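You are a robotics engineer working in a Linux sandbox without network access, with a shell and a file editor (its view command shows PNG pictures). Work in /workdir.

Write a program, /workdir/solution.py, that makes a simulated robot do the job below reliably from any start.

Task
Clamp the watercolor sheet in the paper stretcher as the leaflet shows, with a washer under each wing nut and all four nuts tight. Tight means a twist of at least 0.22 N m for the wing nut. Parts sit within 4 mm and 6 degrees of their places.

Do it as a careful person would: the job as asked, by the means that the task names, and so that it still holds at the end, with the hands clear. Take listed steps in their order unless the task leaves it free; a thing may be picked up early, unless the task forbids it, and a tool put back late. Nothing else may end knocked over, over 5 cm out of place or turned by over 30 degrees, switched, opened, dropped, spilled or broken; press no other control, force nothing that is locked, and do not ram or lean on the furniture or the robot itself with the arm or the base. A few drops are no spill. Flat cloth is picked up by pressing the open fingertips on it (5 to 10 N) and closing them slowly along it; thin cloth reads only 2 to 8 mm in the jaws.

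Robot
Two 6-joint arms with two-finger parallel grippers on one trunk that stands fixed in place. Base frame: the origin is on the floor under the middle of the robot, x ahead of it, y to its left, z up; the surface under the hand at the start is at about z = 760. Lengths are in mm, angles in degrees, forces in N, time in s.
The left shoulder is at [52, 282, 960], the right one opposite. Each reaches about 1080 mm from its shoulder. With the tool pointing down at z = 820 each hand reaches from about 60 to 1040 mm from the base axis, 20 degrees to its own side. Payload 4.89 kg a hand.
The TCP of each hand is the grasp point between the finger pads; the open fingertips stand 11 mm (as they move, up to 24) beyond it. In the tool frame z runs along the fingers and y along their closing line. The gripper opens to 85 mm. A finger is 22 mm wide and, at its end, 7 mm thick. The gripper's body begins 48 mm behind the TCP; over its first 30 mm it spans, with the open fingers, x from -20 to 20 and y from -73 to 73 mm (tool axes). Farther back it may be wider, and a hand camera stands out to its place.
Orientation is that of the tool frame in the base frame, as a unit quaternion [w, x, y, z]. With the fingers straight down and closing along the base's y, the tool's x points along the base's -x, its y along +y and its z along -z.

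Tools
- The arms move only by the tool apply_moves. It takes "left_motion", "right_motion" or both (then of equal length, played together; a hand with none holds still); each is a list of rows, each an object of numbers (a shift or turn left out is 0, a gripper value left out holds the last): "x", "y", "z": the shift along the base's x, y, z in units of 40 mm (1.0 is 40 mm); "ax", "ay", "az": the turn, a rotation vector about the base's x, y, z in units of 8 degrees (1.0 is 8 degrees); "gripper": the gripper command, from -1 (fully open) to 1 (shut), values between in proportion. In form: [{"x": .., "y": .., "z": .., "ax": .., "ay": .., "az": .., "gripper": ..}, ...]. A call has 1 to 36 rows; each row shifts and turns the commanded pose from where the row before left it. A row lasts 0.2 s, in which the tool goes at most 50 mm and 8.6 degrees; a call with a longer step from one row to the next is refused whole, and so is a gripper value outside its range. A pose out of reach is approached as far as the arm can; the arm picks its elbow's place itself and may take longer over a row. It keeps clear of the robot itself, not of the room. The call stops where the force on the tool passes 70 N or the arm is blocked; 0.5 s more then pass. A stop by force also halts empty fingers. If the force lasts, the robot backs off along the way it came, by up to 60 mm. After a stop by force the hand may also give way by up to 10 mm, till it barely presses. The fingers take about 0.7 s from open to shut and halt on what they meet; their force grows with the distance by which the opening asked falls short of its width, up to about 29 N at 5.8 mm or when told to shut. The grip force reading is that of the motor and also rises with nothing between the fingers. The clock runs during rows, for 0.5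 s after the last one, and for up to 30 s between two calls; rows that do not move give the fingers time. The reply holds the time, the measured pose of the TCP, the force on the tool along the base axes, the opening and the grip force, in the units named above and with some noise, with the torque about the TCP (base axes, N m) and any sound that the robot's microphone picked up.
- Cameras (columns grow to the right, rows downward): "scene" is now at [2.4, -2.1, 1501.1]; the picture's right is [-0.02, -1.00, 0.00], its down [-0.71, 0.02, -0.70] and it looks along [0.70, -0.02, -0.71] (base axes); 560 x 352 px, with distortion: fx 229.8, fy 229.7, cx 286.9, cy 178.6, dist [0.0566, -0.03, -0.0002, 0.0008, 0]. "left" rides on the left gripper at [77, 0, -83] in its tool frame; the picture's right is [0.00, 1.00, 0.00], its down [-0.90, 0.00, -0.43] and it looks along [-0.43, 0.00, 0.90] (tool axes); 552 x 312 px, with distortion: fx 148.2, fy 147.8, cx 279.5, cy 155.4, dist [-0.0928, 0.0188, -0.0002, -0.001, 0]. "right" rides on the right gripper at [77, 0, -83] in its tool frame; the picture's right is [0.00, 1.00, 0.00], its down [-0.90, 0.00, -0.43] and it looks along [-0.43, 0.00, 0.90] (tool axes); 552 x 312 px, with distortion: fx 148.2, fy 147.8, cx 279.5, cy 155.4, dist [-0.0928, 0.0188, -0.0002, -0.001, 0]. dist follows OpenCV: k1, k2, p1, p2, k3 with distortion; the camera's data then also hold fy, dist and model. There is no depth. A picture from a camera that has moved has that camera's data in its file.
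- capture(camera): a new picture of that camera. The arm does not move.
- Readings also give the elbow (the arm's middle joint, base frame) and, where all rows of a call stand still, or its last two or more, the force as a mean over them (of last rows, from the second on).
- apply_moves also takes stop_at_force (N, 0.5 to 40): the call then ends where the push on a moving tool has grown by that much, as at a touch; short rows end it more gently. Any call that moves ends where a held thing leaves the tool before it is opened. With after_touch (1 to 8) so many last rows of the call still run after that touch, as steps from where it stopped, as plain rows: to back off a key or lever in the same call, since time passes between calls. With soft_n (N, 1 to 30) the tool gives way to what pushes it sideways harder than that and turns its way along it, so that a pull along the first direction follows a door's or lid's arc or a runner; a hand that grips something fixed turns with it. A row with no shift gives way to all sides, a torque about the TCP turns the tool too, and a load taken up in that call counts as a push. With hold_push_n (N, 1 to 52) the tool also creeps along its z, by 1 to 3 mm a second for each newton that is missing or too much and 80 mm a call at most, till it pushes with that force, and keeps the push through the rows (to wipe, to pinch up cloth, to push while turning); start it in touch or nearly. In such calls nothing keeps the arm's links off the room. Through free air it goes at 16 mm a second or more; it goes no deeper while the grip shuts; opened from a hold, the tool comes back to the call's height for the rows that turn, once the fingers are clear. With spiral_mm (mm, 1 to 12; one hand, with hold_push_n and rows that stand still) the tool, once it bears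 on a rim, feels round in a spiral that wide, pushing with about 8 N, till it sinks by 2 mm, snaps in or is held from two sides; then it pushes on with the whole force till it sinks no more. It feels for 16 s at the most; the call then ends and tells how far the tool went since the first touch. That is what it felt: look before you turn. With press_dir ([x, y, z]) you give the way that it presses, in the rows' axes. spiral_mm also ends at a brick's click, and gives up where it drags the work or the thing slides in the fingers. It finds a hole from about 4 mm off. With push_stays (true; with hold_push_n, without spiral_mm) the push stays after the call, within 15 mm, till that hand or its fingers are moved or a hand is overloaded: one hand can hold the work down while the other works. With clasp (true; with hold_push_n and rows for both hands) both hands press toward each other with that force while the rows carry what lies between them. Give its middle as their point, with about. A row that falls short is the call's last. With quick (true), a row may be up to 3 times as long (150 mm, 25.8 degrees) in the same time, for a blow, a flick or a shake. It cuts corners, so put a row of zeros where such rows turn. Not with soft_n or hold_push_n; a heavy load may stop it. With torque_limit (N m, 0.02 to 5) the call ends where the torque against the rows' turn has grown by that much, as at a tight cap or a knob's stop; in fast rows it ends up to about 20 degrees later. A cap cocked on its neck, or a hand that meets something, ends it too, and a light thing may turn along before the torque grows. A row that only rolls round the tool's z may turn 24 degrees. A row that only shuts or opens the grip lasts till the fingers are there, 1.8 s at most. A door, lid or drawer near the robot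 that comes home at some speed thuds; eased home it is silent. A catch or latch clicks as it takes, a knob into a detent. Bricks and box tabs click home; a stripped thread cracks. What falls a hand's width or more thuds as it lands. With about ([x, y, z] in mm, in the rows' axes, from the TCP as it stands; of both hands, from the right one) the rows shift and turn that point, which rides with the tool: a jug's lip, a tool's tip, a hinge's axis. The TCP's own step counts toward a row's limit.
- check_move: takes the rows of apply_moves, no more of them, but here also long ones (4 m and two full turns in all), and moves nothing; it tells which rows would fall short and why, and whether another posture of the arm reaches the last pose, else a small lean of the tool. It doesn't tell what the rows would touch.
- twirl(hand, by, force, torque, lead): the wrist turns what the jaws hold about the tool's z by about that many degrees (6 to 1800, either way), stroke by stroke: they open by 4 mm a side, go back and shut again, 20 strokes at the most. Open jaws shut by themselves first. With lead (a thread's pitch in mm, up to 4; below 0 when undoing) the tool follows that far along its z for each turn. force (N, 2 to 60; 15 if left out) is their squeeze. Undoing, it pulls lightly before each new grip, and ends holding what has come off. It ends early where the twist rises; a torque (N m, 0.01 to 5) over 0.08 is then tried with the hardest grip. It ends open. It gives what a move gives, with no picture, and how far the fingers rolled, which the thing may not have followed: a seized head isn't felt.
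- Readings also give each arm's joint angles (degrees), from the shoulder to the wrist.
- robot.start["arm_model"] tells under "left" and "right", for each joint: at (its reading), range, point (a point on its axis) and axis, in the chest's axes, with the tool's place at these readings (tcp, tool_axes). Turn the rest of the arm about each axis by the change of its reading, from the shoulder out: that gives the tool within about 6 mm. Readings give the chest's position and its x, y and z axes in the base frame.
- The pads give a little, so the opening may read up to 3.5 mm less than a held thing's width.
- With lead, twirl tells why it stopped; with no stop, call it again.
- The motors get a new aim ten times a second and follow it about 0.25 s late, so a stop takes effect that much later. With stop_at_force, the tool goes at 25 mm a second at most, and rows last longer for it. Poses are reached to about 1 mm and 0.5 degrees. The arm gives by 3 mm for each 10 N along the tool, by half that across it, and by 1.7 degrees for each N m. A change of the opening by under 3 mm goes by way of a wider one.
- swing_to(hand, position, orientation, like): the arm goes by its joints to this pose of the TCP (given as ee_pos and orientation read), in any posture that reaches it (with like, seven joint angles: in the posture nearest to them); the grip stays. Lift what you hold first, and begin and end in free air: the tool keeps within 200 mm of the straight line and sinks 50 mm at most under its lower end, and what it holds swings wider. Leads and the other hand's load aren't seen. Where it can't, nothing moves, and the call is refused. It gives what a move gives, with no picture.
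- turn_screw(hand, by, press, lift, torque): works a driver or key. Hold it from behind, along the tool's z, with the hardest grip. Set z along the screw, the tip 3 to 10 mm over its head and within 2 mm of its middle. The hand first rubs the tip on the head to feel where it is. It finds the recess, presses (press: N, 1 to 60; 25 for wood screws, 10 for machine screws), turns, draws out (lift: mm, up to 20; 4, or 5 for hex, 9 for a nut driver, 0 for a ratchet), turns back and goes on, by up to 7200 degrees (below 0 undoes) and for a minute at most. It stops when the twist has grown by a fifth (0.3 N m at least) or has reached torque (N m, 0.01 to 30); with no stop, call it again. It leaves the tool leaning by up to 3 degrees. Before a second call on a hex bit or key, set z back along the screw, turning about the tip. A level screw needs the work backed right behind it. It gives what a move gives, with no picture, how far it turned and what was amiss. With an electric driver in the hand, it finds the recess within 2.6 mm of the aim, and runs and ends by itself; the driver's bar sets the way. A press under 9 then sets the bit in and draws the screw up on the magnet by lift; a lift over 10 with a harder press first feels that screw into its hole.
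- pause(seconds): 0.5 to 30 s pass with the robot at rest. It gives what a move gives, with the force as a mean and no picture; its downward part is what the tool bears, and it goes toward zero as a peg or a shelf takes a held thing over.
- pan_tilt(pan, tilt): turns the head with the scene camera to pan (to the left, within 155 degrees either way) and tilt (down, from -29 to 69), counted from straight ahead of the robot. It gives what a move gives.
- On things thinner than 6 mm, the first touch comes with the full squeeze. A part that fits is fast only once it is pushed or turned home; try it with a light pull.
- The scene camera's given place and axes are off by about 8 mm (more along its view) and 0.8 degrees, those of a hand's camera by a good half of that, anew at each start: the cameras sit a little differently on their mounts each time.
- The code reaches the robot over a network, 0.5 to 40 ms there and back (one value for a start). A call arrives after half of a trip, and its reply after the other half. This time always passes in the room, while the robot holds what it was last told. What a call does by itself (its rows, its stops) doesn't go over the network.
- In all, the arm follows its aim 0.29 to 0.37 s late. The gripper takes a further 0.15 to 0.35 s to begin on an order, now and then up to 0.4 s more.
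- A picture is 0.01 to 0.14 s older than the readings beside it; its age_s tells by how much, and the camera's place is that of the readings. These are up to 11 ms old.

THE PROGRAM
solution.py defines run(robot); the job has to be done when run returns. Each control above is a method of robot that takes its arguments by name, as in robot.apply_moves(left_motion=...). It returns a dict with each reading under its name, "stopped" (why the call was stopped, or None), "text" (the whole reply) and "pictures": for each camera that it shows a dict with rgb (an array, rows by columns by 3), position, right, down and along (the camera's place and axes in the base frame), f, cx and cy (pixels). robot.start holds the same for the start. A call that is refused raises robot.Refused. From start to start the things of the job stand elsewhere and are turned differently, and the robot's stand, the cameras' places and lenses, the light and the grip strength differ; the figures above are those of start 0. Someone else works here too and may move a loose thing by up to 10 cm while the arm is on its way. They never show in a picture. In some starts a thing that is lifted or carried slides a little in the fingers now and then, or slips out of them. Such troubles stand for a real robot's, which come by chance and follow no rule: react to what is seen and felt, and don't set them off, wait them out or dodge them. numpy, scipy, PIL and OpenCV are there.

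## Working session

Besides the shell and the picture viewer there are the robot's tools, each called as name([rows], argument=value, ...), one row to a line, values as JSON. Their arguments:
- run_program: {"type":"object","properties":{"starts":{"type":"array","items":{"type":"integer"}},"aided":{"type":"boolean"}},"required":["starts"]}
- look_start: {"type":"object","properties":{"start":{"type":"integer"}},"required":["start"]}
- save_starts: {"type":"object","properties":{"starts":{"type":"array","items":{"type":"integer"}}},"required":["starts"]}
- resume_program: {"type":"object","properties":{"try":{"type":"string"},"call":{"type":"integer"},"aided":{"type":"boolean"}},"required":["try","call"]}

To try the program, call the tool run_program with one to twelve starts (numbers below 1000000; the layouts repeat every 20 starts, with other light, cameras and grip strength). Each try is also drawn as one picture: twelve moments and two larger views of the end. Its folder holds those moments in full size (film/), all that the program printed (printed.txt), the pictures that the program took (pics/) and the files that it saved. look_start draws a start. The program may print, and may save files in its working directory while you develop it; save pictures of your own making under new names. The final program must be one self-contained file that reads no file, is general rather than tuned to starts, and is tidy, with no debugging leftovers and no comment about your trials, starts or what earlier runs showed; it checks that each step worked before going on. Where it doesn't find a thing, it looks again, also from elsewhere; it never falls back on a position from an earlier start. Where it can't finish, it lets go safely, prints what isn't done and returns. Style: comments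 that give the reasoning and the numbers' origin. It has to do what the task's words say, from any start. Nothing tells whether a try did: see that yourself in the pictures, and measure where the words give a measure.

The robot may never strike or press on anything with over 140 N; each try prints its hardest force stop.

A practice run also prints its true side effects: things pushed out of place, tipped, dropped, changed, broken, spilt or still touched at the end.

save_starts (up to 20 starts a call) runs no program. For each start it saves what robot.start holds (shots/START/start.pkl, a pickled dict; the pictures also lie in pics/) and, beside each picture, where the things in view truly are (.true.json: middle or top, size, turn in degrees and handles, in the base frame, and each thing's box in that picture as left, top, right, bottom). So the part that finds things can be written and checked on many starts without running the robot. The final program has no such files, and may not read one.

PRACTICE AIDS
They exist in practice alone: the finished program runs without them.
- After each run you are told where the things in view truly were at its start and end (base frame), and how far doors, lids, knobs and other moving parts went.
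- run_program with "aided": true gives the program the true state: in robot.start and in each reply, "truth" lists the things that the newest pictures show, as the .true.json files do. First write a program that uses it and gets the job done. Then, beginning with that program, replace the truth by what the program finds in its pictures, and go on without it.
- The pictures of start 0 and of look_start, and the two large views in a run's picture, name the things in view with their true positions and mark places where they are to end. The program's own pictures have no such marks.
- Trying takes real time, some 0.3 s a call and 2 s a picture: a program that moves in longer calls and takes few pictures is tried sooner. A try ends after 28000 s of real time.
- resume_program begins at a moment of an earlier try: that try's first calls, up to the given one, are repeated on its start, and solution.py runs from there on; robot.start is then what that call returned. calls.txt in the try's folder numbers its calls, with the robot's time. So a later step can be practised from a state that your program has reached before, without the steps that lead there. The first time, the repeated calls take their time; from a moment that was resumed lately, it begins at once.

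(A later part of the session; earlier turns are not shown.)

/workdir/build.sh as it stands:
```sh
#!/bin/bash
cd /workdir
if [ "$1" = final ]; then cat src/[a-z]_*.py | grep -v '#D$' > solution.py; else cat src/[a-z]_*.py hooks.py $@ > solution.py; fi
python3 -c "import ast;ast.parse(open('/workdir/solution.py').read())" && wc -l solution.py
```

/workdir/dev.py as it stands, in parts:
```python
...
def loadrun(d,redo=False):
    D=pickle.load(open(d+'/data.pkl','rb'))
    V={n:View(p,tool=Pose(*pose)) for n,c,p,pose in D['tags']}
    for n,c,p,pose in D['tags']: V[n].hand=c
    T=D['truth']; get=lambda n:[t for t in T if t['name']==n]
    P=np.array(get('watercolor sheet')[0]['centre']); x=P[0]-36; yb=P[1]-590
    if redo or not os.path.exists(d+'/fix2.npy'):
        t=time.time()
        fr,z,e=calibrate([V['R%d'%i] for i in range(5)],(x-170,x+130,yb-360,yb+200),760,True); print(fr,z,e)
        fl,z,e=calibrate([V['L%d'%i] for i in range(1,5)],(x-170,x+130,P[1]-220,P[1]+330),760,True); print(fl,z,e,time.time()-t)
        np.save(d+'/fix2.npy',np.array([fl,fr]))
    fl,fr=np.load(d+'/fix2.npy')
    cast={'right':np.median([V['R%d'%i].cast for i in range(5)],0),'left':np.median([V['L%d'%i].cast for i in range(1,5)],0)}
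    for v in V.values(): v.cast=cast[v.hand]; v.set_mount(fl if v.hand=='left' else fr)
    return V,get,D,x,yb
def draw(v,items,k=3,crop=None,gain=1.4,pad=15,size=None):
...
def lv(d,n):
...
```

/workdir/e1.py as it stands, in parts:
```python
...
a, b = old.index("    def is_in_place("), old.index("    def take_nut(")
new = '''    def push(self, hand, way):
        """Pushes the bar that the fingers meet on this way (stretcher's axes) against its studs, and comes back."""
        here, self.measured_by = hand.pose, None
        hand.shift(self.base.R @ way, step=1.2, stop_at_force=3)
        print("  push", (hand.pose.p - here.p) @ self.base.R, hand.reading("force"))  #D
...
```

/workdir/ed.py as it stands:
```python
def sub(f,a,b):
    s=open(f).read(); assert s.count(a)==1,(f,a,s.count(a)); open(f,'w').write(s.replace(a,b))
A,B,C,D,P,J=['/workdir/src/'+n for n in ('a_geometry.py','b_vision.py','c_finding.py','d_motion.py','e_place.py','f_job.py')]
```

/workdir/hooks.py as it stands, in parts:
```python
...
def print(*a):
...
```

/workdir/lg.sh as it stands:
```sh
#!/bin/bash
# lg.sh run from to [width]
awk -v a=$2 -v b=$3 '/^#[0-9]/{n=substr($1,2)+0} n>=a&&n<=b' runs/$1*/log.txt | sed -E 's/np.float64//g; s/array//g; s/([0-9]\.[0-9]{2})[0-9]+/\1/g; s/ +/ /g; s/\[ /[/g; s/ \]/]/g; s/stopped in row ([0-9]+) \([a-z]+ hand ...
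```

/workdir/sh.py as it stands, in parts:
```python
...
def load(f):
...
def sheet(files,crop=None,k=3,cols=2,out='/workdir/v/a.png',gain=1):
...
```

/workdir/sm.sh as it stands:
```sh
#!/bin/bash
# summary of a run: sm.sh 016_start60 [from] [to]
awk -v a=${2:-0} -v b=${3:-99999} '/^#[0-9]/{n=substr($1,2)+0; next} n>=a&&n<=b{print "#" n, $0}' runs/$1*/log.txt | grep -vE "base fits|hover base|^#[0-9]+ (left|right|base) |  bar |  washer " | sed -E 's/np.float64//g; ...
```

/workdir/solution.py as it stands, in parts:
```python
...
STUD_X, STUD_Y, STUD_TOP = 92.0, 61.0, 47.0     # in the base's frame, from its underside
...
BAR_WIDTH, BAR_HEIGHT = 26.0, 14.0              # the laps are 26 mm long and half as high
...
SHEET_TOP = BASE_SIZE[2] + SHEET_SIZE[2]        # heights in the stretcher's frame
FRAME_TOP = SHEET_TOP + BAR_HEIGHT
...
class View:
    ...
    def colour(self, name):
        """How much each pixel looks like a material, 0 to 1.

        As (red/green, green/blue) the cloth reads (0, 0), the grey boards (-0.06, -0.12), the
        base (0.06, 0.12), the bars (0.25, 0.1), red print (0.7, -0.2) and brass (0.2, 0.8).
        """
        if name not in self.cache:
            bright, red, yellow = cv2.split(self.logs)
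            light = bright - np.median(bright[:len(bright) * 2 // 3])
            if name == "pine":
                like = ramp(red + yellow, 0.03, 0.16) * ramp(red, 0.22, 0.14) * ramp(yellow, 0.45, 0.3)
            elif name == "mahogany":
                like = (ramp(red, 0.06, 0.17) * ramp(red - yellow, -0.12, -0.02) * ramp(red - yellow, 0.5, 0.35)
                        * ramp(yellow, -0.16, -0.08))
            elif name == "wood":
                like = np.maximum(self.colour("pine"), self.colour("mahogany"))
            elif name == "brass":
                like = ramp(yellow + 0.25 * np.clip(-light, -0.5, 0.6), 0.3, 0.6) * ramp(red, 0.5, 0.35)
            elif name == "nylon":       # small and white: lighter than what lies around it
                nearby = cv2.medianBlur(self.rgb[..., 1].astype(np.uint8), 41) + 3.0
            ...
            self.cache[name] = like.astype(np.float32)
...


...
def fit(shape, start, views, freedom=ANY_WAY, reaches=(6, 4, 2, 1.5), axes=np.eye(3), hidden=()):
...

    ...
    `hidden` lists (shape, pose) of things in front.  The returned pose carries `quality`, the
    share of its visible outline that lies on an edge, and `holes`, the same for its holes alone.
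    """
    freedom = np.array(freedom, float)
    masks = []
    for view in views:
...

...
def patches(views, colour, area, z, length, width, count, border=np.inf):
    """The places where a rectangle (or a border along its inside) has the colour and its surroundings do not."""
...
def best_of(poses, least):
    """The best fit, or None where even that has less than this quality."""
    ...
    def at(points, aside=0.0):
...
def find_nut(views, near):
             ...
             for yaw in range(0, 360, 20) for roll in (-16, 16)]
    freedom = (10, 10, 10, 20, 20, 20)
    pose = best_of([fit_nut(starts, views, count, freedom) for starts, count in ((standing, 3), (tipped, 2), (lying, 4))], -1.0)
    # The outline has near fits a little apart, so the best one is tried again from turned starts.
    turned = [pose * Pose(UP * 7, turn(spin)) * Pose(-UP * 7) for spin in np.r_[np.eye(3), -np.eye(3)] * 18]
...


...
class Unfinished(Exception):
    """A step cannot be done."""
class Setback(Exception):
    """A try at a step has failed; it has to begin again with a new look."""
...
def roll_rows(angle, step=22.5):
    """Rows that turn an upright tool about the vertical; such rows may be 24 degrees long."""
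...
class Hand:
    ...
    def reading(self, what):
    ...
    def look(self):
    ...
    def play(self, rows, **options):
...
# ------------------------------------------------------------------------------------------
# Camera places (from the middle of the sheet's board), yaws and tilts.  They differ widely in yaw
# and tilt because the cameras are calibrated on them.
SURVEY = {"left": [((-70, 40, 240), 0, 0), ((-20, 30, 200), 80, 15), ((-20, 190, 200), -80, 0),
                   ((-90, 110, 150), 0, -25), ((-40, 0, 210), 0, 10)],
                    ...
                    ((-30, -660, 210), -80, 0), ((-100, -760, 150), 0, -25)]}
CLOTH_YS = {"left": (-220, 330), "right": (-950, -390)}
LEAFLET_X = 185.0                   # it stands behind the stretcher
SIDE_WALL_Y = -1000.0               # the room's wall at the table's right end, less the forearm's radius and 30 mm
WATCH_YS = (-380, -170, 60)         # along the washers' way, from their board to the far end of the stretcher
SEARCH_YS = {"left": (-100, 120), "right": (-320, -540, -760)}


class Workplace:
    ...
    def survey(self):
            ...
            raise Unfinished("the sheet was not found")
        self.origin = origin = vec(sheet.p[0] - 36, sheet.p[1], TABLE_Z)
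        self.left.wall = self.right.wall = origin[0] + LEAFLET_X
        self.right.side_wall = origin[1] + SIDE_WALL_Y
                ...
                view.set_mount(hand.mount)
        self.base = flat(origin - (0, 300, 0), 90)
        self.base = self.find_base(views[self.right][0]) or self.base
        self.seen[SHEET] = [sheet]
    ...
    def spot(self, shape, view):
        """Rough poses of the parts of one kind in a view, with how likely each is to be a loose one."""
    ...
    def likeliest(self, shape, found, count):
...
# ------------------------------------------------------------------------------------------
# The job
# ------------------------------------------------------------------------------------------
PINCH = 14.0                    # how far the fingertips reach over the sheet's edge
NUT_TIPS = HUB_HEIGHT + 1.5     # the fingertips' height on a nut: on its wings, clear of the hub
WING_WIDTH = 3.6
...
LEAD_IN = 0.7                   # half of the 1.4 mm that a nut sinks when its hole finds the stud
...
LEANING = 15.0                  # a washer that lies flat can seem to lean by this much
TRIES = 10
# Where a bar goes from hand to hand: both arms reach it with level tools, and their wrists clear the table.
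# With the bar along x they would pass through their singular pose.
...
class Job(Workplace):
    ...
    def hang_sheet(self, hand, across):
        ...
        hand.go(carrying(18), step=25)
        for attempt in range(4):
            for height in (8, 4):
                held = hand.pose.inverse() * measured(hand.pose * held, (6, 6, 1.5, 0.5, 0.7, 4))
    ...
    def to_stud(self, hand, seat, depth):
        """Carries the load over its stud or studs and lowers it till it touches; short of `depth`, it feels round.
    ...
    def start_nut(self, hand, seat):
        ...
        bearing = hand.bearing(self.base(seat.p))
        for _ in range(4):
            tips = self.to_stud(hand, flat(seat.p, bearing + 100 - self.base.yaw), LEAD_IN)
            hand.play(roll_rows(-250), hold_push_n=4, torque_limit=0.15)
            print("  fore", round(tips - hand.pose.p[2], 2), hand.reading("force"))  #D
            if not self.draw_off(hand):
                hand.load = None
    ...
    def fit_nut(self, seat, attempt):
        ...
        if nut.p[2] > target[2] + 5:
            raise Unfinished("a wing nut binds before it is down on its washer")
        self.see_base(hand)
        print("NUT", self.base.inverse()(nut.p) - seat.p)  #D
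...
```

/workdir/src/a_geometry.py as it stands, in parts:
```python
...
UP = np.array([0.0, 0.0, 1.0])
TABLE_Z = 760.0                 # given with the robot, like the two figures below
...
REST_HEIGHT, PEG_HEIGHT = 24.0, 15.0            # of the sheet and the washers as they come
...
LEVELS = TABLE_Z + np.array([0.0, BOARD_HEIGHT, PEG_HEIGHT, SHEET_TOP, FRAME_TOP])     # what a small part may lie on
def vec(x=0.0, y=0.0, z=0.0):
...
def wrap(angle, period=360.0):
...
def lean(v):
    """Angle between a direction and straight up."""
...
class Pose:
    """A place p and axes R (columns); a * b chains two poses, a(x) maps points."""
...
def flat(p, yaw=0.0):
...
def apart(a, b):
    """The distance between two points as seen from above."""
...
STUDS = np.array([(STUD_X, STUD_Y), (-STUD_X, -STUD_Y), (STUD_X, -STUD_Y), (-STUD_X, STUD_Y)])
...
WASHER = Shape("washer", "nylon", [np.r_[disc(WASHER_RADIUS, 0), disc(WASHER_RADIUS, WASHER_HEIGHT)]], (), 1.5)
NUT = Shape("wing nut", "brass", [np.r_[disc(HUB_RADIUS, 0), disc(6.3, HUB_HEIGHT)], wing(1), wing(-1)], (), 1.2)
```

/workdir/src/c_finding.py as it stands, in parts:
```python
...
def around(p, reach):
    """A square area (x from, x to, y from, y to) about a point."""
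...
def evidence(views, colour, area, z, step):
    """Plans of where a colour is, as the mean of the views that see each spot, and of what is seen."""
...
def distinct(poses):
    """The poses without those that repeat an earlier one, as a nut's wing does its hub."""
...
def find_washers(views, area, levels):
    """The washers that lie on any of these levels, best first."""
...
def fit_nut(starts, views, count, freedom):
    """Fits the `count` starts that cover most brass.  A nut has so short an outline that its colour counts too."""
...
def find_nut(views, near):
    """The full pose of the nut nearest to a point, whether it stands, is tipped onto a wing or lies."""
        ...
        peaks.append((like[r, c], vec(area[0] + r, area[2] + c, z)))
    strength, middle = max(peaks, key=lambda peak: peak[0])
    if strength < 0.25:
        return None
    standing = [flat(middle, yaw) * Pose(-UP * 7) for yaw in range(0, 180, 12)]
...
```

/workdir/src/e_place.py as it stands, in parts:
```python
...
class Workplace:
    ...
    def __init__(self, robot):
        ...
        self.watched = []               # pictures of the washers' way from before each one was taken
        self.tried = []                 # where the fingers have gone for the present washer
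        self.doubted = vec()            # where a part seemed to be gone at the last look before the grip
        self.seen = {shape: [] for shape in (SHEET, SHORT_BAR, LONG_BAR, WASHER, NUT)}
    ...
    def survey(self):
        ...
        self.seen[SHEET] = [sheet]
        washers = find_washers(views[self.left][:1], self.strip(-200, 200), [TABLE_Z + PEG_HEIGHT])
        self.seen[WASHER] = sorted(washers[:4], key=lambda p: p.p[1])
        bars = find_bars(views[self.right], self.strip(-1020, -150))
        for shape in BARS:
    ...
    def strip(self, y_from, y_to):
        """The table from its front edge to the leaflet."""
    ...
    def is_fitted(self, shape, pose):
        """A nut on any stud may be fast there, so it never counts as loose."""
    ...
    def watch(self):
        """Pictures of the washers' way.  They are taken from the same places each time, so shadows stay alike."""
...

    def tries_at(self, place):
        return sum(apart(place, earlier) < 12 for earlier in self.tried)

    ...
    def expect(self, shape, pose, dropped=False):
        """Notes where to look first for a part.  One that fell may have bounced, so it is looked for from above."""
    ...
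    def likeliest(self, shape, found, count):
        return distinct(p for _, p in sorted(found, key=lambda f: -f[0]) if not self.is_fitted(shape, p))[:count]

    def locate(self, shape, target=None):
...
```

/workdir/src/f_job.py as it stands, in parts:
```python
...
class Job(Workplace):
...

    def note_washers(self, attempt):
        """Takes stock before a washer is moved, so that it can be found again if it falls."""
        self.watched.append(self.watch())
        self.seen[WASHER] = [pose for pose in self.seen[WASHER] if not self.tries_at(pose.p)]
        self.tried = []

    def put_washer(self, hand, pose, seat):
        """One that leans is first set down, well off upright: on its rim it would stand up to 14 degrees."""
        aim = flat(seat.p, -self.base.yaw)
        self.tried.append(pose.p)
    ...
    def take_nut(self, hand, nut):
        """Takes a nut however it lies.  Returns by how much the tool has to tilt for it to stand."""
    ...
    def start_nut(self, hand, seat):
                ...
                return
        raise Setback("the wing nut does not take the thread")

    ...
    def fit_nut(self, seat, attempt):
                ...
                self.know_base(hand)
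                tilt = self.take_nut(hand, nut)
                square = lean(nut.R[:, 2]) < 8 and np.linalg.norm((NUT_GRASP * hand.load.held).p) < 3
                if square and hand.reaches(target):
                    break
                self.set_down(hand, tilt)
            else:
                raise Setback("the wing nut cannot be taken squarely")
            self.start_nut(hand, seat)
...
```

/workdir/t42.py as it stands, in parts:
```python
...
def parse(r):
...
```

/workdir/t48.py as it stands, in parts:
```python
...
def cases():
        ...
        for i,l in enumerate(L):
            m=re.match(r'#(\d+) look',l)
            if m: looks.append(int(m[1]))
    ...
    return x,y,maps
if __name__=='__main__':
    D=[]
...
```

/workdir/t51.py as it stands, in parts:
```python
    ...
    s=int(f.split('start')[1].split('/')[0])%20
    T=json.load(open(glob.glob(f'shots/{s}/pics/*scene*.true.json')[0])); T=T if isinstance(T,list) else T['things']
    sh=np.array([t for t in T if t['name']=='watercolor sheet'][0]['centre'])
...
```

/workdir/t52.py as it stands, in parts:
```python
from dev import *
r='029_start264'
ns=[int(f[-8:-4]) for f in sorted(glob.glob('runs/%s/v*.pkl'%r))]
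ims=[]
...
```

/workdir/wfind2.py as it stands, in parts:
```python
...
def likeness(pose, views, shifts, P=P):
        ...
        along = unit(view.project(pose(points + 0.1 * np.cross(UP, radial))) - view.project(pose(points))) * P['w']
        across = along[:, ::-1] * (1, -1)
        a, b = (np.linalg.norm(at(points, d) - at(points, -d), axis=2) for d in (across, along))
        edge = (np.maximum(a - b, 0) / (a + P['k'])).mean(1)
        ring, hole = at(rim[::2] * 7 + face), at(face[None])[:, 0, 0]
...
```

View /workdir/v/a.png

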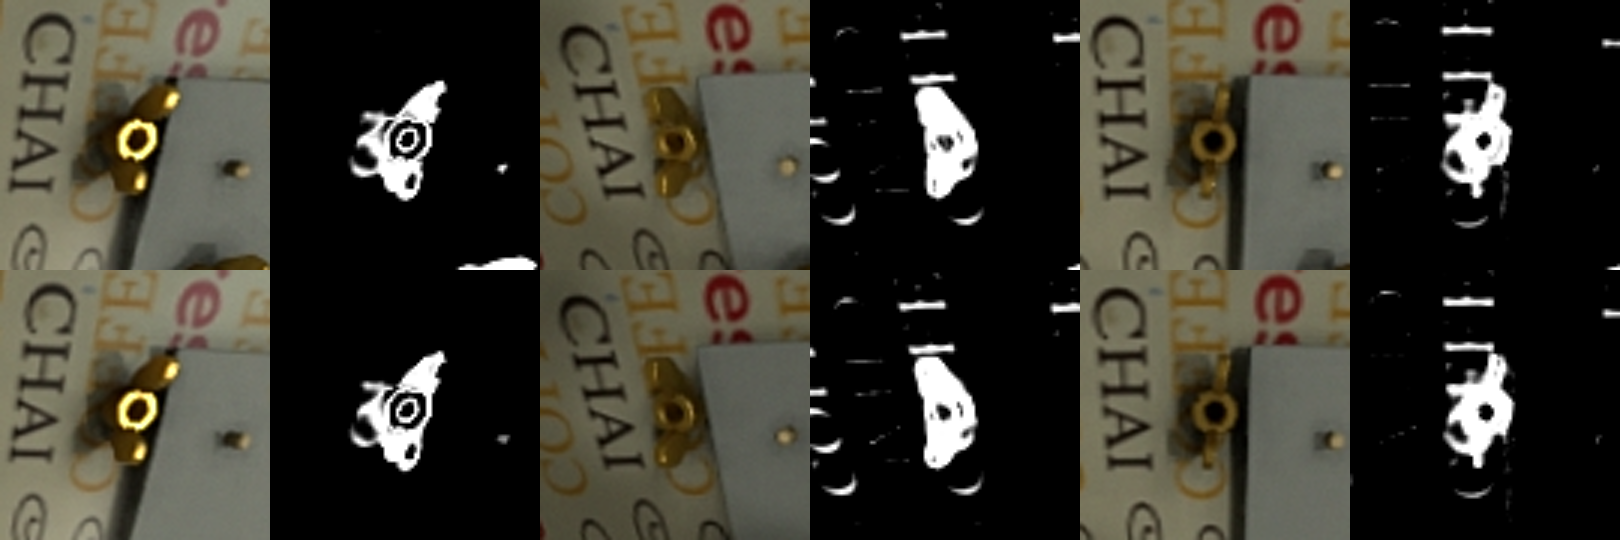

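```bash
cd /workdir && cat > t53.py <<'EOF'
from dev import *
r='029_start264'
ns=[int(f[-8:-4]) for f in sorted(glob.glob('runs/%s/v*.pkl'%r))]
views=[lv(r,n) for n in ns if n<=854][-3:]; near=vec(540,-401,771)
area, peaks = around(near, 25.0), []
for z in TABLE_Z + np.arange(0.0, 30.0, 3.0):
    likes, seen = np.swapaxes([evidence([v], "brass", area, z, 1.0) for v in views], 0, 1)
    like = cv2.GaussianBlur((likes + 1 - seen).min(0) * (seen.sum(0) > 1.5), (0, 0), 4.0)
    r, c = np.unravel_index(like.argmax(), like.shape)
    print(round(like[r, c],2), vec(area[0] + r, area[2] + c, z))
EOF
python3 t53.py; ls *.py | tr '\n' ' '; grep -l find_nut t*.py; grep -h "  nut None" runs/0{19,24,28,29}_*/log.txt | wc -l;  grep -h "^  nut (" runs/0{19,24,28,29}_*/log.txt | wc -l
```

```text
0.46 [ 535. -404.  760.]
0.52 [ 537. -404.  763.]
0.55 [ 538. -404.  766.]
0.53 [ 539. -403.  769.]
0.5 [ 522. -399.  772.]
0.41 [ 521. -399.  775.]
0.24 [ 538. -402.  778.]
0.07 [ 542. -402.  781.]
0.0 [ 543. -411.  784.]
0.0 [ 541. -410.  787.]
base.py cal1.py calf.py cam.py data.py dev.py drop.py drop2.py e1.py e2.py e3.py e4.py e5.py e6.py ed.py hooks.py jam.py lay.py m1.py roll.py scatter.py sh.py sol_019.py sol_024.py solution.py t1.py t10.py t11.py t12.py t13.py t14.py t15.py t16.py t17.py t18.py t19.py t2.py t20.py t21.py t22.py t23.py t24.py t25.py t26.py t27.py t28.py t29.py t3.py t30.py t31.py t32.py t33.py t34.py t35.py t36.py t37.py t38.py t39.py t4.py t40.py t41.py t42.py t43.py t44.py t45.py t46.py t47.py t48.py t49.py t5.py t50.py t51.py t52.py t53.py t6.py t7.py t8.py t9.py tr.py wdata.py wdiff.py wfind.py wfind2.py x1.py x2.py x3.py t26.py
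t29.py
t31.py
t32.py
t52.py
t6.py
52
233
```

```bash
cd /workdir && cat > t54.py <<'EOF'
from dev import *
import re
def cases():
    out=[]
    for d in sorted(glob.glob('runs/0*')):
        r=os.path.basename(d)
        if r[:3] not in ('019','020','021','023','024','028','029') or not os.path.exists(d+'/log.txt'): continue
        s=int(r.split('start')[1])%20
        T=json.load(open(glob.glob(f'shots/{s}/pics/*scene*.true.json')[0])); T=T if isinstance(T,list) else T['things']
        nuts=[np.array(t['centre']) for t in T if t['name']=='wing nut']
        looks=[]; 
        for l in open(d+'/log.txt'):
            m=re.match(r'#(\d+) look',l)
            if m: looks.append(int(m[1]))
            m=re.match(r'locate wing nut \[(.*?)\] -> (.*)',l)
            if m:
                g=np.array(m[1].split(),float); res=None
                if m[2]!='None':
                    p,yaw,ln=eval(m[2].replace('array','np.array')); res=(p,yaw,ln)
                    if ln==0: nuts=[n for n in nuts if apart(n,p)>8]
                near=[n for n in nuts if apart(n,g)<22]
                out.append((r,looks[-3:],g,res,near))
    return out
if __name__=='__main__':
    C=cases(); print(len(C), sum(c[3] is None for c in C))
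    for c in C:
        if c[3] is None and c[4]: print(c)
EOF
python3 t54.py
```

```text
291 42
('019_start104', [519, 522, 525], array([ 540.13, -401.19,  771.  ]), None, [array([ 530., -400.,  770.])])
('024_start211', [359, 362, 365], array([ 723.72, -248.39,  771.  ]), None, [array([ 726., -248.,  778.])])
('028_start273', [579, 582, 585], array([ 745.35, -483.5 ,  771.  ]), None, [array([ 745., -485.,  770.])])
('028_start276', [722, 725, 728], array([ 646.99, -497.9 ,  771.  ]), None, [array([ 647., -496.,  770.])])
('029_start264', [848, 851, 854], array([ 540.04, -401.82,  771.  ]), None, [array([ 530., -400.,  770.])])
('029_start264', [956, 959, 962], array([ 540.04, -400.16,  771.  ]), None, [array([ 530., -400.,  770.])])
('029_start264', [1040, 1043, 1046], array([ 540.04, -401.73,  771.  ]), None, [array([ 530., -400.,  770.])])
```

```bash
cd /workdir && cat > t55.py <<'EOF'
from t54 import *
def peak(views,near,close=0,sig=4.0,pull=0):
    area, peaks = around(near, 25.0), []
    k=cv2.getStructuringElement(cv2.MORPH_ELLIPSE,(close,close)) if close else None
    x,y=np.mgrid[-25:25,-25:25]
    for z in TABLE_Z + np.arange(6.0, 60.0, 3.0):
        likes, seen = np.swapaxes([evidence([v], "brass", area, z, 1.0) for v in views], 0, 1)
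        if close: likes=np.array([cv2.morphologyEx(l,cv2.MORPH_CLOSE,k) for l in likes])
        like = cv2.GaussianBlur((likes + 1 - seen).min(0) * (seen.sum(0) > 1.5), (0, 0), sig)
        r, c = np.unravel_index(like.argmax(), like.shape)
        peaks.append((like[r, c], vec(area[0] + r, area[2] + c, z)))
    return max(peaks, key=lambda peak: peak[0])
C=cases(); R={}
opts=[(0,4),(7,4),(9,4),(9,5.5),(0,6)]
for r,ns,g,res,near in C:
    if res is None and not (near and r[-2:] in('04','64')): 
        kind='none'
    else: kind='nut'
    if res is not None and res[2]!=0: continue
    V=[lv(r,n) for n in ns]
    t=res[0]+UP*7 if res is not None else vec(530,-400,767)
    for o in opts:
        s,p=peak(V,g,*o); R.setdefault(o,[]).append((kind=='nut',s,apart(p,t),p[2]-t[2]))
for o,v in R.items():
    v=np.array(v); n=v[v[:,0]>0]; f=v[v[:,0]==0]
    print(o,len(n),'dist',np.percentile(n[:,2],[50,90,97,99,100]),'dz',np.percentile(n[:,3],[0,3,50,97,100]),'strength',np.percentile(n[:,1],[0,3,50]),'false',np.percentile(f[:,1],[50,80,90,100]))
EOF
time python3 t55.py
```

```text
(0, 4) 232 dist [3.4  5.93 7.4  8.57 9.05] dz [-9.   -6.   -1.    2.01  6.3 ] strength [0.28 0.33 0.47] false [0.07 0.29 0.38 0.53]
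(7, 4) 232 dist [ 1.14  2.43  3.73 21.04 27.85] dz [-6.   -3.89 -1.    0.01  6.3 ] strength [0.49 0.55 0.74] false [0.1  0.4  0.45 0.65]
(9, 4) 232 dist [ 1.15  2.43  3.31 20.16 27.85] dz [-6.   -3.89 -1.    2.    6.3 ] strength [0.51 0.57 0.75] false [0.11 0.42 0.52 0.83]
(9, 5.5) 232 dist [ 1.19  2.35  3.23  7.   27.85] dz [-6.  -3.8 -1.   2.   6.3] strength [0.34 0.39 0.56] false [0.07 0.33 0.38 0.71]
(0, 6) 232 dist [ 2.14  4.18  5.51  7.15 28.28] dz [-6.  -6.  -1.   2.   6.3] strength [0.19 0.22 0.32] false [0.04 0.2  0.25 0.44]
real	2m15.546s
user	2m13.095s
sys	0m0.800s
```

```bash
cd /workdir && python3 - <<'EOF'
from ed import *
sub(C,'''    area, peaks = around(near, 25.0), []
    for z in TABLE_Z + np.arange(6.0, 60.0, 3.0):      # the views that see it agree only at its true height
        likes, seen = np.swapaxes([evidence([v], "brass", area, z, 1.0) for v in views], 0, 1)
        like = cv2.GaussianBlur((likes + 1 - seen).min(0) * (seen.sum(0) > 1.5), (0, 0), 4.0)
''','''    area, peaks = around(near, 25.0), []
    hole, nearness = cv2.getStructuringElement(cv2.MORPH_ELLIPSE, (7, 7)), 1 - np.hypot(*np.mgrid[-25:25, -25:25]) / 150
    for z in TABLE_Z + np.arange(6.0, 60.0, 3.0):      # the views that see it agree only at its true height
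        likes, seen = np.swapaxes([evidence([v], "brass", area, z, 1.0) for v in views], 0, 1)
        likes = np.array([cv2.morphologyEx(like, cv2.MORPH_CLOSE, hole) for like in likes])      # fills glints too
        like = cv2.GaussianBlur((likes + 1 - seen).min(0) * (seen.sum(0) > 1.5), (0, 0), 4.0)[:50, :50] * nearness
''')
sub(C,"    if strength < 0.25:\n","    if strength < 0.3:\n")
EOF
cat > t56.py <<'EOF'
from t54 import *
C=cases(); k=int(sys.argv[1])
sel=[c for i,c in enumerate(C) if c[3] is None or c[3][2]!=0 or i%4==0 or c[0].endswith('267')][k::2]
for r,ns,g,res,near in sel:
    V=[lv(r,n) for n in ns]; pose=find_nut(V,g)
    if pose is not None:
        level = min(LEVELS, key=lambda z: abs(z - pose.p[2]))
        start = flat((*pose.p[:2], level if abs(level - pose.p[2]) < 4.5 else pose.p[2]), pose.yaw)
        upright = fit_nut([start], V, 1, (3, 3, 0, 0, 0, 5))
        pose=upright if upright.quality > pose.quality - 0.08 else pose
    if pose is None and res is None: continue
    same=pose is not None and res is not None and np.linalg.norm(pose.p-res[0])<1.5 and abs(wrap(pose.yaw-res[1],180))<8 and abs(lean(pose.R[:,2])-res[2])<8
    print('same' if same else 'DIFF %s %s old %s new %s'%(r,ns[-1],res,pose and (pose.p,round(pose.yaw),round(lean(pose.R[:,2])),round(pose.quality,2))),flush=True)
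EOF
(OMP_NUM_THREADS=1 python3 t56.py 0 > o0.txt & OMP_NUM_THREADS=1 python3 t56.py 1 > o1.txt; wait); cat o0.txt o1.txt | sort | uniq -c | cut -c1-220
```

```text
      1 DIFF 019_start104 525 old None new (array([ 530.63, -400.51,  760.  ]), 170, 0, 0.64)
      1 DIFF 019_start106 611 old None new (array([612.96, 135.87, 800.02]), 69, 0, 0.57)
      1 DIFF 019_start106 673 old None new (array([732.56, 160.03, 799.97]), 99, 0, 0.55)
      1 DIFF 019_start116 507 old (array([ 548.67, -381.4 ,  763.43]), -86.7, 77.2) new (array([ 549.52, -380.71,  767.81]), -81, 97, 0.65)
      1 DIFF 019_start116 562 old (array([ 560.69, -386.09,  773.99]), -136.5, 90.7) new (array([ 560.81, -381.53,  765.26]), 173, 47, 0.63)
      1 DIFF 019_start117 457 old (array([ 735.21, -124.83,  765.39]), 112.4, 12.2) new (array([ 734.71, -126.21,  768.  ]), 111, 0, 0.59)
      1 DIFF 019_start117 653 old (array([ 541.56, -294.25,  767.59]), -86.9, 90.3) new (array([ 541.38, -293.79,  769.3 ]), -87, 101, 0.6)
      1 DIFF 024_start211 365 old None new (array([ 725.2 , -247.67,  768.  ]), -5, 0, 0.5)
      1 DIFF 029_start264 1046 old None new (array([ 530.83, -400.91,  760.  ]), -10, 0, 0.6)
      1 DIFF 029_start264 854 old None new (array([ 530.87, -401.  ,  760.  ]), 170, 0, 0.6)
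      1 DIFF 029_start264 962 old None new (array([ 530.95, -401.  ,  760.  ]), -9, 0, 0.6)
      1 DIFF 029_start267 588 old (array([ 796.07, -819.54,  752.7 ]), -170.4, 0.0) new (array([ 793.1 , -826.17,  755.75]), 151, 44, 0.69)
      1 DIFF 029_start267 629 old (array([ 532.74, -583.08,  760.  ]), -26.9, 0.0) new (array([ 508.99, -593.48,  760.  ]), 26, 0, 0.63)
      1 DIFF 029_start267 757 old (array([ 508.28, -593.63,  760.  ]), 25.0, 0.0) new (array([ 533.87, -582.73,  760.  ]), 152, 0, 0.69)
     79 same
```

```bash
cd /workdir && cat > t57.py <<'EOF'
from t54 import *
import types
old={}; exec(open('src/a_geometry.py').read()+open('src/b_vision.py').read()+open('src_old9/c_finding.py').read(),old)
ims=[]
for r,ns,g,res,near in cases():
    if (r[-3:],ns[-1]) in (('116',507),('116',562),('117',653),('267',588)):
        V=[lv(r,n) for n in ns]; a=old['find_nut'](V,g); b=find_nut(V,g); print(r,ns,g,a.quality,b.quality,a.p,b.p,lean(a.R[:,2]),lean(b.R[:,2]))
        for p in (a,b): ims+=[draw(v,[(NUT,Pose(p.p,p.R))],k=4,size=260) for v in V]
sheet(ims,k=1,cols=6)
EOF
python3 t57.py
```

```text
019_start116 [501, 504, 507] [ 544.38 -387.34  771.  ] 0.6514897493394886 0.6541672864039306 [ 549.5  -380.79  768.04] [ 549.52 -380.71  767.81] 97.85785572294076 96.83981874688747
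019_start116 [556, 559, 562] [ 560.54 -380.35  765.99] 0.630562882565497 0.630562882565497 [ 560.81 -381.53  765.26] [ 560.81 -381.53  765.26] 47.417070209604645 47.417070209604645
019_start117 [647, 650, 653] [ 536.51 -299.57  771.  ] 0.5966411090666535 0.6042826666246784 [ 541.39 -293.76  769.5 ] [ 541.38 -293.79  769.3 ] 101.44815600683755 100.65058338290564
029_start267 [582, 585, 588] [ 775.32 -801.32  771.  ] 0.6287788779167112 0.6880868602251728 [ 795.35 -818.37  754.65] [ 793.1  -826.17  755.75] 7.406986260216321 44.35265767243121
```

```bash
cd /workdir && cat > t58.py <<'EOF'
from dev import *
import re
for d in sorted(glob.glob('runs/02[89]_*')):
    r=os.path.basename(d); looks=[]; nw=0; out=[]
    for l in open(d+'/log.txt'):
        m=re.match(r'#(\d+) look',l)
        if m: looks.append(int(m[1]))
        if l.startswith('== a washer'):
            nw+=1
            if nw%2==0:
                v=lv(r,looks[-1]); o=v.camera.p+(50,-60,0)
                W=find_washers([v],(o[0]-220,o[0]+180,o[1]-200,o[1]+200),[775])
                out.append(' '.join('%d%s'%(w.quality*100,'' if abs(w.p[0]-o[0]+85)<20 else '!(%d,%d)'%tuple((w.p-o)[:2])) for w in W))
    print(r,' | '.join(out))
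EOF
python3 t58.py
```

```text
028_start260 99 98 97 76 | 94 93 92 | 97 96 | 95
028_start269 95 90 76 60 55!(95,156) | 97 93 80 56 | 98 92 62!(93,156) 50 | 94 81!(59,-200) 52
028_start270 96 94 83 75 | 88 87 87 | 94 91 | 84 78!(133,-185)
028_start271 96 93 86 77 | 95 94 87 80 | 99 94 75 | 98 76!(59,-195) 73
028_start272 100 98 86 74 | 100 99 96 | 97 96 | 99
028_start273 98 95 76 65 59!(104,148) | 96 92 81 56!(107,147) | 98 94 55!(104,147) | 98 58!(107,150)
028_start274 
028_start275 99 97 91 78 | 99 98 89 | 99 98 | 99
028_start276 100 98 84 71 | 99 99 88 | 99 94 | 86
028_start277 97 96 86 82 | 99 97 85 | 99 96 | 98
028_start278 99 99 81 64!(114,136) 56 | 100 99 66 58!(114,134) | 97 79 50!(113,134) | 63
028_start279 98 93 84 74 | 97 96 89 | 99 96 | 97
029_start261 99 97 82 80 63!(102,143) | 100 94 75 | 76 66!(106,145) | 70!(100,148)
029_start262 92 91 86 76 | 88 86 78 | 93 92 | 91
029_start263 100 94 87 72 | 100 91 81 | 100 86 81!(97,120) | 100 80!(97,121)
029_start264 98 96 82 79 | 97 96 82 | 99 81 | 79
029_start265 100 99 88 79 | 100 100 83 | 100 76 | 79
029_start266 100 96 91 82 | 100 96 73 | 97 70 | 75 53!(121,132)
029_start267 93 81 72 63 | 97 90 77 | 99 86 | 91
029_start268 97 93 91 66 | 98 95 88 | 99 99 | 98
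029_start274 99 98 97 77 | 100 96 94 | 100 99 | 100
```

```bash
cd /workdir && python3 - <<'EOF'
from ed import *
sub(P,'''        washers = find_washers(views[self.left][:1], self.strip(-200, 200), [TABLE_Z + PEG_HEIGHT])
        self.seen[WASHER] = sorted(washers[:4], key=lambda p: p.p[1])
''','')
sub(J,'''    def note_washers(self, attempt):
        """Takes stock before a washer is moved, so that it can be found again if it falls."""
        self.watched.append(self.watch())
        self.seen[WASHER] = [pose for pose in self.seen[WASHER] if not self.tries_at(pose.p)]
        self.tried = []

''','')
sub(P,'''    def tries_at(self, place):
''','''    def note_washers(self, attempt):
        """Finds those on their pegs, and keeps the pictures for finding the next one again if it falls."""
        views = self.watch()
        pegged = find_washers(views[-1:], self.strip(-200, 200), [TABLE_Z + PEG_HEIGHT])
        self.seen[WASHER], self.tried = pegged[:len(STUDS) - len(self.watched)], []
        self.watched.append(views)

    def tries_at(self, place):
''')
sub(P,'''        self.tried = []                 # where the fingers have gone for the present washer
''','''        self.tried = []                 # where the fingers have gone for the present washer, or in vain for a nut
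''')
sub(P,'''        return distinct(p for _, p in sorted(found, key=lambda f: -f[0]) if not self.is_fitted(shape, p))[:count]
''','''        poses = distinct(p for _, p in sorted(found, key=lambda f: -f[0]) if not self.is_fitted(shape, p))
        return sorted(poses[:count], key=lambda p: self.tries_at(p.p))
''')
sub(J,'''                tilt = self.take_nut(hand, nut)
''','''                try:
                    tilt = self.take_nut(hand, nut)
                except Blocked:             # perhaps by another nut, which then has to go first
                    self.tried.append(nut.p)
                    self.expect(NUT, nut, dropped=True)
                    raise
''')
EOF
./sm.sh 029_start264 770 790 170; ./lg.sh 029_start264 776 800 170; grep -h "^NUT" runs/02[89]*/log.txt | awk '{gsub(/[][]/,""); print $4}' | sort -n | tr '\n' ' '
```

```text
#781 DEPTH wing nut -2.3 off [0.28 -0.22]
#782 SPIRAL -1.1 [-1.96 0.63]
#783 fore -0.1 [-4.7 -2.7 3.4]
#776 t1195 r n1 [696.2 -46.7 850.7] yaw 119.7 lean 0.1 F [0. 0.6 -0.2] T [0. -0.01 0.] w 3.1 {saf6} 
#777 t1196 r n3 [696.3 -47.9 846.4] yaw 119.6 lean 0.1 F [0.9 -0.2 -0.3] T [-0.02 -0.03 0.03] w 3.1 {saf6} 
#778 t1197 r n3 [696.3 -47.9 846.6] yaw 119.7 lean 0.1 F [0.3 0.5 -0.1] T [-0.02 -0.01 0.] w 3.1 {saf6} 
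#779 t1198 r n3 [694.9 -48. 846.4] yaw 119.7 lean 0.1 F [0.2 0.1 -0.2] T [0.01 0. -0.03] w 3.1 {saf6} 
#780 t1200 r n3 [695.9 -48. 846.3] yaw 119.6 lean 0.1 F [0.5 -0.1 -0.9] T [0.01 0. -0.03] w 3.1 {saf6} 
#781 t1201 r n8 [696.2 -48.6 845.2] yaw 119.6 lean 0.1 F [-0.2 -0.4 0.6] T [-0.01 -0.01 0.01] w 3.1 {saf4} STOP4 touch
DEPTH wing nut -2.3 off [0.28 -0.22]
#782 t1208 r n3 [693.8 -46.9 844.] yaw 119.7 lean 0.5 F [-1.1 -0.1 1.3] T [0.01 0. 0.01] w 3.1 {'hold_push_n': 5, 'spiral_mm': 4, 'press_dir': [0, 0, -1]} stopped in row 
SPIRAL -1.1 [-1.96 0.63]
#783 t1212 r n12 [693.5 -47.5 843.] yaw -130.3 lean 0.5 F [-4.7 -2.7 3.4] T [0.05 0.03 0.05] w 3.9 {'hold_push_n': 4, 'torque_limit': 0.15} 
 fore -0.1 [-4.7 -2.7 3.4]
#784 t1213 r n2 [693.8 -47.3 843.9] yaw -130.1 lean 0.6 F [1.5 -1.4 -2.6] T [-0.05 -0.01 0.01] w 3.1 
#785 t1214 r n6 [693.8 -47.1 844.3] yaw -130.1 lean 0.6 F [1.5 -1.6 -3.4] T [-0.05 -0.02 0.04] w 3.1 
#786 t1216 r n3 [694. -47.4 843.4] yaw -130.1 lean 0.6 F [0.5 -0.9 0.4] T [-0.01 -0.01 -0.02] w 3.1 {saf5} STOP3 touch
#787 t1218 r n1 [693.8 -47.1 843.2] yaw -129.9 lean 0.6 F [-0.3 0. 0.1] T [0.02 -0.01 -0.03] w 52.4 
#788 t1220 r n9 [693.5 -47.1 843.7] yaw 50.2 lean 0.3 F [-0.3 0.5 -0.3] T [-0.02 -0.01 -0.02] w 52.4 
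#789 t1221 r n1 [693.7 -47.4 843.6] yaw 49.7 lean 0.3 F [-0.7 0.1 -0.3] T [0. 0. 0.] w 3.0 
#790 t1224 r n12 [694.4 -46.5 843.2] yaw -129.9 lean 0.5 F [2.8 2.5 3.4] T [-0.03 0.03 0.01] w 3.6 {'hold_push_n': 4, 'torque_limit': 0.16} 
#791 t1226 r n1 [694.4 -46.5 843.1] yaw -129.9 lean 0.4 F [0.5 0.1 1.1] T [0. -0.02 -0.02] w 52.0 
#792 t1229 r n9 [694.1 -46.8 841.3] yaw 50.1 lean 0.3 F [-0.3 0.2 0.7] T [0.02 -0.01 0.03] w 52.0 
#793 t1230 r n1 [693.8 -47.1 841.3] yaw 50.2 lean 0.3 F [0.3 -0.4 -0.2] T [0.01 -0.03 0.04] w 3.2 
#794 t1234 r n13 [694.3 -46.4 840.8] yaw -130.1 lean 0.2 F [1.9 2.9 3.1] T [-0.03 0.08 0.03] w 3.8 {'hold_push_n': 4, 'torque_limit': 0.16} 
#795 t1235 r n1 [694.3 -46.3 840.8] yaw -130.1 lean 0.2 F [0. -0.1 0.4] T [-0.01 -0.03 0.04] w 51.8 
#796 t1238 r n9 [694.1 -47.5 840.2] yaw 49.9 lean 0.3 F [1.1 -0.2 1.1] T [0. -0.01 -0.01] w 51.8 
#797 t1239 r n1 [694. -47.3 840.1] yaw 49.8 lean 0.3 F [0.2 0.7 0.6] T [0. 0.02 0.01] w 3.3 
#798 t1242 r n12 [694.3 -46.8 839.9] yaw -130.1 lean 0.2 F [-1.2 2.9 4.9] T [-0.03 0.05 0.02] w 3.7 {'hold_push_n': 4, 'torque_limit': 0.16} 
#799 t1244 r n1 [694.3 -46.8 839.9] yaw -130.1 lean 0.0 F [0.8 -0.1 0.] T [-0.01 -0.01 -0.02] w 52.1 
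#800 t1247 r n9 [694.4 -47.5 839.8] yaw 50.1 lean 0.2 F [-0.4 0.4 0.] T [-0.01 0.03 -0.02] w 52.1 
-1.84 -1.74 -1.64 -1.54 -1.54 -1.54 -1.44 -1.44 -1.44 -1.34 -1.34 -1.34 -1.24 -1.24 -1.14 -1.14 -1.14 -1.14 -1.14 -1.04 -1.04 -0.94 -0.94 -0.94 -0.94 -0.85 -0.84 -0.74 -0.74 -0.74 -0.64 -0.64 -0.64 -0.64 -0.54 -0.54 -0.44 -0.44 -0.44 -0.34 -0.34 -0.34 -0.24 -0.14 -0.14 -0.14 -0.14 -0.04 0.05 0.06 0.16 0.26 0.26 0.26 0.36 0.56 0.66 0.76 0.86 0.86 0.86 0.96 1.06 1.16 1.16 1.26 1.36 1.46 1.46 1.96 2.06 2.36 2.46 3.16 3.26 
```

```bash
cd /workdir && python3 - <<'EOF'
from ed import *
sub(J,'''            raise Unfinished("a wing nut binds before it is down on its washer")
''','''            raise Setback("a wing nut binds before it is down on its washer")
''')
s=open(A).read()
open(A,'w').write('''"""Clamps the watercolor sheet in the paper stretcher, in the leaflet's order.

The sheet goes over the four studs, then the two short bars, the two long bars and a washer on
each stud; last, each wing nut is turned down till the wrist reads well over 0.22 N m.

The hand cameras are first calibrated on the table cloth's print.  Each part is found by its
colour, measured by fitting its outline to close pictures, and put on by feel.  Each step is
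checked by a picture or a touch, and after a slip or a miss it begins again with a new look.
"""
'''+s)
EOF
./build.sh final; awk 'length>120{print FILENAME": "FNR": "length": "$0}' src/*.py | grep -v '#D$'
cat > unused.py <<'EOF'
import ast,re,collections
s=open('solution.py').read(); t=ast.parse(s)
names=collections.Counter(re.findall(r'[A-Za-z_]\w*',s))
for n in ast.walk(t):
    if isinstance(n,(ast.FunctionDef,ast.ClassDef)) and names[n.name]<2: print('def',n.name)
    if isinstance(n,ast.Name) and isinstance(n.ctx,ast.Store) and names[n.id]<2: print('var',n.id,n.lineno)
    if isinstance(n,ast.Attribute) and isinstance(n.ctx,ast.Store) and names[n.attr]<2: print('attr',n.attr)
    if isinstance(n,ast.FunctionDef):
        st={m.id for m in ast.walk(n) if isinstance(m,ast.Name) and isinstance(m.ctx,ast.Store)}|{a.arg for a in n.args.args}
        ld={m.id for m in ast.walk(n) if isinstance(m,ast.Name) and isinstance(m.ctx,ast.Load)}
        if st-ld-{'_','self'}: print(n.name,st-ld-{'_','self'})
EOF
python3 unused.py; grep -n "print(" solution.py
```

```text
1937 solution.py
src/c_finding.py: 127: 123:     crosswise, lengthwise = (np.linalg.norm(at(rims, d) - at(rims, -d), axis=2) for d in (along[:, ::-1] * (1, -1), along))
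src/c_finding.py: 197: 122:     return [p for p in patches(views, shape.colour, area, TABLE_Z + 20, shape.length, BAR_WIDTH, 10) if p.contrast > 0.25]
src/c_finding.py: 279: 128:     pose = best_of([fit_nut(starts, views, count, freedom) for starts, count in ((standing, 3), (tipped, 2), (lying, 4))], -1.0)
src/e_place.py: 208: 126:             yield from self.likeliest(shape, [(score - apart(p.p, place) / 400, p) for score, p in self.spot(shape, view)], 2)
src/f_job.py: 347: 121:         top, inside = corner * vec(STUD_X - 32, STUD_Y, FRAME_TOP), corner * vec(STUD_X - 34, STUD_Y - 34, SHEET_TOP + 6)
def __call__
def __mul__
note_washers {'attempt'}
inspect_sheet {'shape'}
inspect_washer {'shape'}
inspect_nut {'shape'}
hang_sheet {'attempt'}
start_nut {'tips'}
1931:        print("Done: the sheet is clamped and all four wing nuts are tight.")
1933:        print(f"Not done: {doing} and what follows ({reason}).")
```

```bash
cd /workdir && python3 - <<'EOF'
from ed import *
sub(C,'''    crosswise, lengthwise = (np.linalg.norm(at(rims, d) - at(rims, -d), axis=2) for d in (along[:, ::-1] * (1, -1), along))
''','''    across = along[:, ::-1] * (1, -1)
    crosswise, lengthwise = (np.linalg.norm(at(rims, d) - at(rims, -d), axis=2) for d in (across, along))
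''')
sub(C,'''    return [p for p in patches(views, shape.colour, area, TABLE_Z + 20, shape.length, BAR_WIDTH, 10) if p.contrast > 0.25]
''','''    spots = patches(views, shape.colour, area, TABLE_Z + 20, shape.length, BAR_WIDTH, 10)
    return [p for p in spots if p.contrast > 0.25]
''')
sub(C,'''    freedom = (10, 10, 10, 20, 20, 20)
    pose = best_of([fit_nut(starts, views, count, freedom) for starts, count in ((standing, 3), (tipped, 2), (lying, 4))], -1.0)
''','''    freedom, kinds = (10, 10, 10, 20, 20, 20), ((standing, 3), (tipped, 2), (lying, 4))
    pose = best_of([fit_nut(starts, views, count, freedom) for starts, count in kinds], -1.0)
''')
sub(P,'''            yield from self.likeliest(shape, [(score - apart(p.p, place) / 400, p) for score, p in self.spot(shape, view)], 2)
''','''            found = [(score - apart(p.p, place) / 400, p) for score, p in self.spot(shape, view)]
            yield from self.likeliest(shape, found, 2)
''')
sub(J,'''        top, inside = corner * vec(STUD_X - 32, STUD_Y, FRAME_TOP), corner * vec(STUD_X - 34, STUD_Y - 34, SHEET_TOP + 6)
''','''        top = corner * vec(STUD_X - 32, STUD_Y, FRAME_TOP)      # the fingers clear the stud and the other bar
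        inside = corner * vec(STUD_X - 34, STUD_Y - 34, SHEET_TOP + 6)
''')
sub(J,"        for attempt in range(4):\n            for height in (8, 4):","        for _ in range(4):\n            for height in (8, 4):")
sub(J,'''            tips = self.to_stud(hand, flat(seat.p, bearing + 100 - self.base.yaw), LEAD_IN)
            hand.play(roll_rows(-250), hold_push_n=4, torque_limit=0.15)
            print("  fore", round(tips - hand.pose.p[2], 2), hand.reading("force"))  #D
''','''            self.to_stud(hand, flat(seat.p, bearing + 100 - self.base.yaw), LEAD_IN)
            hand.play(roll_rows(-250), hold_push_n=4, torque_limit=0.15)        # most of the wrist's range
''')
sub(B,'''    share of its visible outline that lies on an edge, and `holes`, the same for its holes alone.
''','''    share of its visible outline that lies on an edge, and `holes`, the same for its holes alone.
    A part in plain view has a quality of 0.6 to 1, a wrong place one of 0.3 or less.  All limits
    on it lie between the two, and lower where the fingers or other parts hide much.
''')
sub(B,'''        As (red/green, green/blue) the cloth reads (0, 0), the grey boards (-0.06, -0.12), the
        base (0.06, 0.12), the bars (0.25, 0.1), red print (0.7, -0.2) and brass (0.2, 0.8).
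''','''        As (red/green, green/blue) the cloth reads (0, 0), the grey boards (-0.06, -0.12), the
        base (0.06, 0.12), the bars (0.25, 0.1), red print (0.7, -0.2) and brass (0.2, 0.8).
        Each ramp runs between a material and the nearest other one.
''')
sub(J,'''# The job
# ------------------------------------------------------------------------------------------
''','''# The job.  Moves by feel stop at 3 to 6 N: well over the sensor's 0.5 N of noise, and about
# what it takes to slide the stretcher.  The fingers open 12 to 14 mm wider than a part, which
# leaves room for a picture's 2 mm of error but fits between neighbouring parts.
# ------------------------------------------------------------------------------------------
''')
sub(J,'''TRIES = 10
''','''TRIES = 10                      # at each step; a part that has to be set down or turned over uses up some
''')
sub(J,'''NUT_TIPS = HUB''','''NUT_TIPS = HUB''')
sub(P,'''# Camera places (from the middle of the sheet's board), yaws and tilts.  They differ widely in yaw
# and tilt because the cameras are calibrated on them.
''','''# Places count from the middle of the sheet's board, which the program finds first.
# The survey's camera places, yaws and tilts differ widely because the cameras are calibrated on them.
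''')
sub(P,'''CLOTH_YS = {"left": (-220, 330), "right": (-950, -390)}
''','''CLOTH_YS = {"left": (-220, 330), "right": (-950, -390)}        # the part of the table that these show
''')
sub(P,'''SEARCH_YS = {"left": (-100, 120), "right": (-320, -540, -760)}
''','''SEARCH_YS = {"left": (-100, 120), "right": (-320, -540, -760)}  # each view takes in 280 mm to either side
''')
sub(P,'''        self.origin = origin = vec(sheet.p[0] - 36, sheet.p[1], TABLE_Z)
''','''        self.origin = origin = vec(sheet.p[0] - 36, sheet.p[1], TABLE_Z)        # the washers take the board's near side
''')
sub(P,'''        self.base = flat(origin - (0, 300, 0), 90)
''','''        self.base = flat(origin - (0, 300, 0), 90)      # only where to look: between the two boards
''')
EOF
./build.sh final; awk 'length>120{print FILENAME": "FNR": "length": "$0}' src/*.py | grep -v '#D$'; python3 unused.py; grep -n -i "trial\|earlier\|\brun\b\|\bruns\b\|layout\|practice\|debug" solution.py
```

```text
1946 solution.py
def __call__
def __mul__
note_washers {'attempt'}
inspect_sheet {'shape'}
inspect_washer {'shape'}
inspect_nut {'shape'}
243:        """The image as seen from above on the level z; rows run along x, columns along y."""
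298:        Each ramp runs between a material and the nearest other one.
552:    """The poses without those that repeat an earlier one, as a nut's wing does its hub."""
1177:        return sum(apart(place, earlier) < 12 for earlier in self.tried)
1425:            # x runs from the pinched edge into the sheet, and across the stretcher from the left.
1716:            middle = flat(pose(UP * WASHER_HEIGHT / 2), heading(pose.R[:, 2]))      # x runs down its slope
1833:        """Turns the held nut on in small steps till it is tight.  False if it runs free instead.
1848:        """Runs the held nut down its thread in half turns, which end up to 20 degrees after it is snug.
1934:def run(robot):
```

```bash
cd /workdir && ./build.sh && cp -r src src_old10
```

```text
2001 solution.py
```

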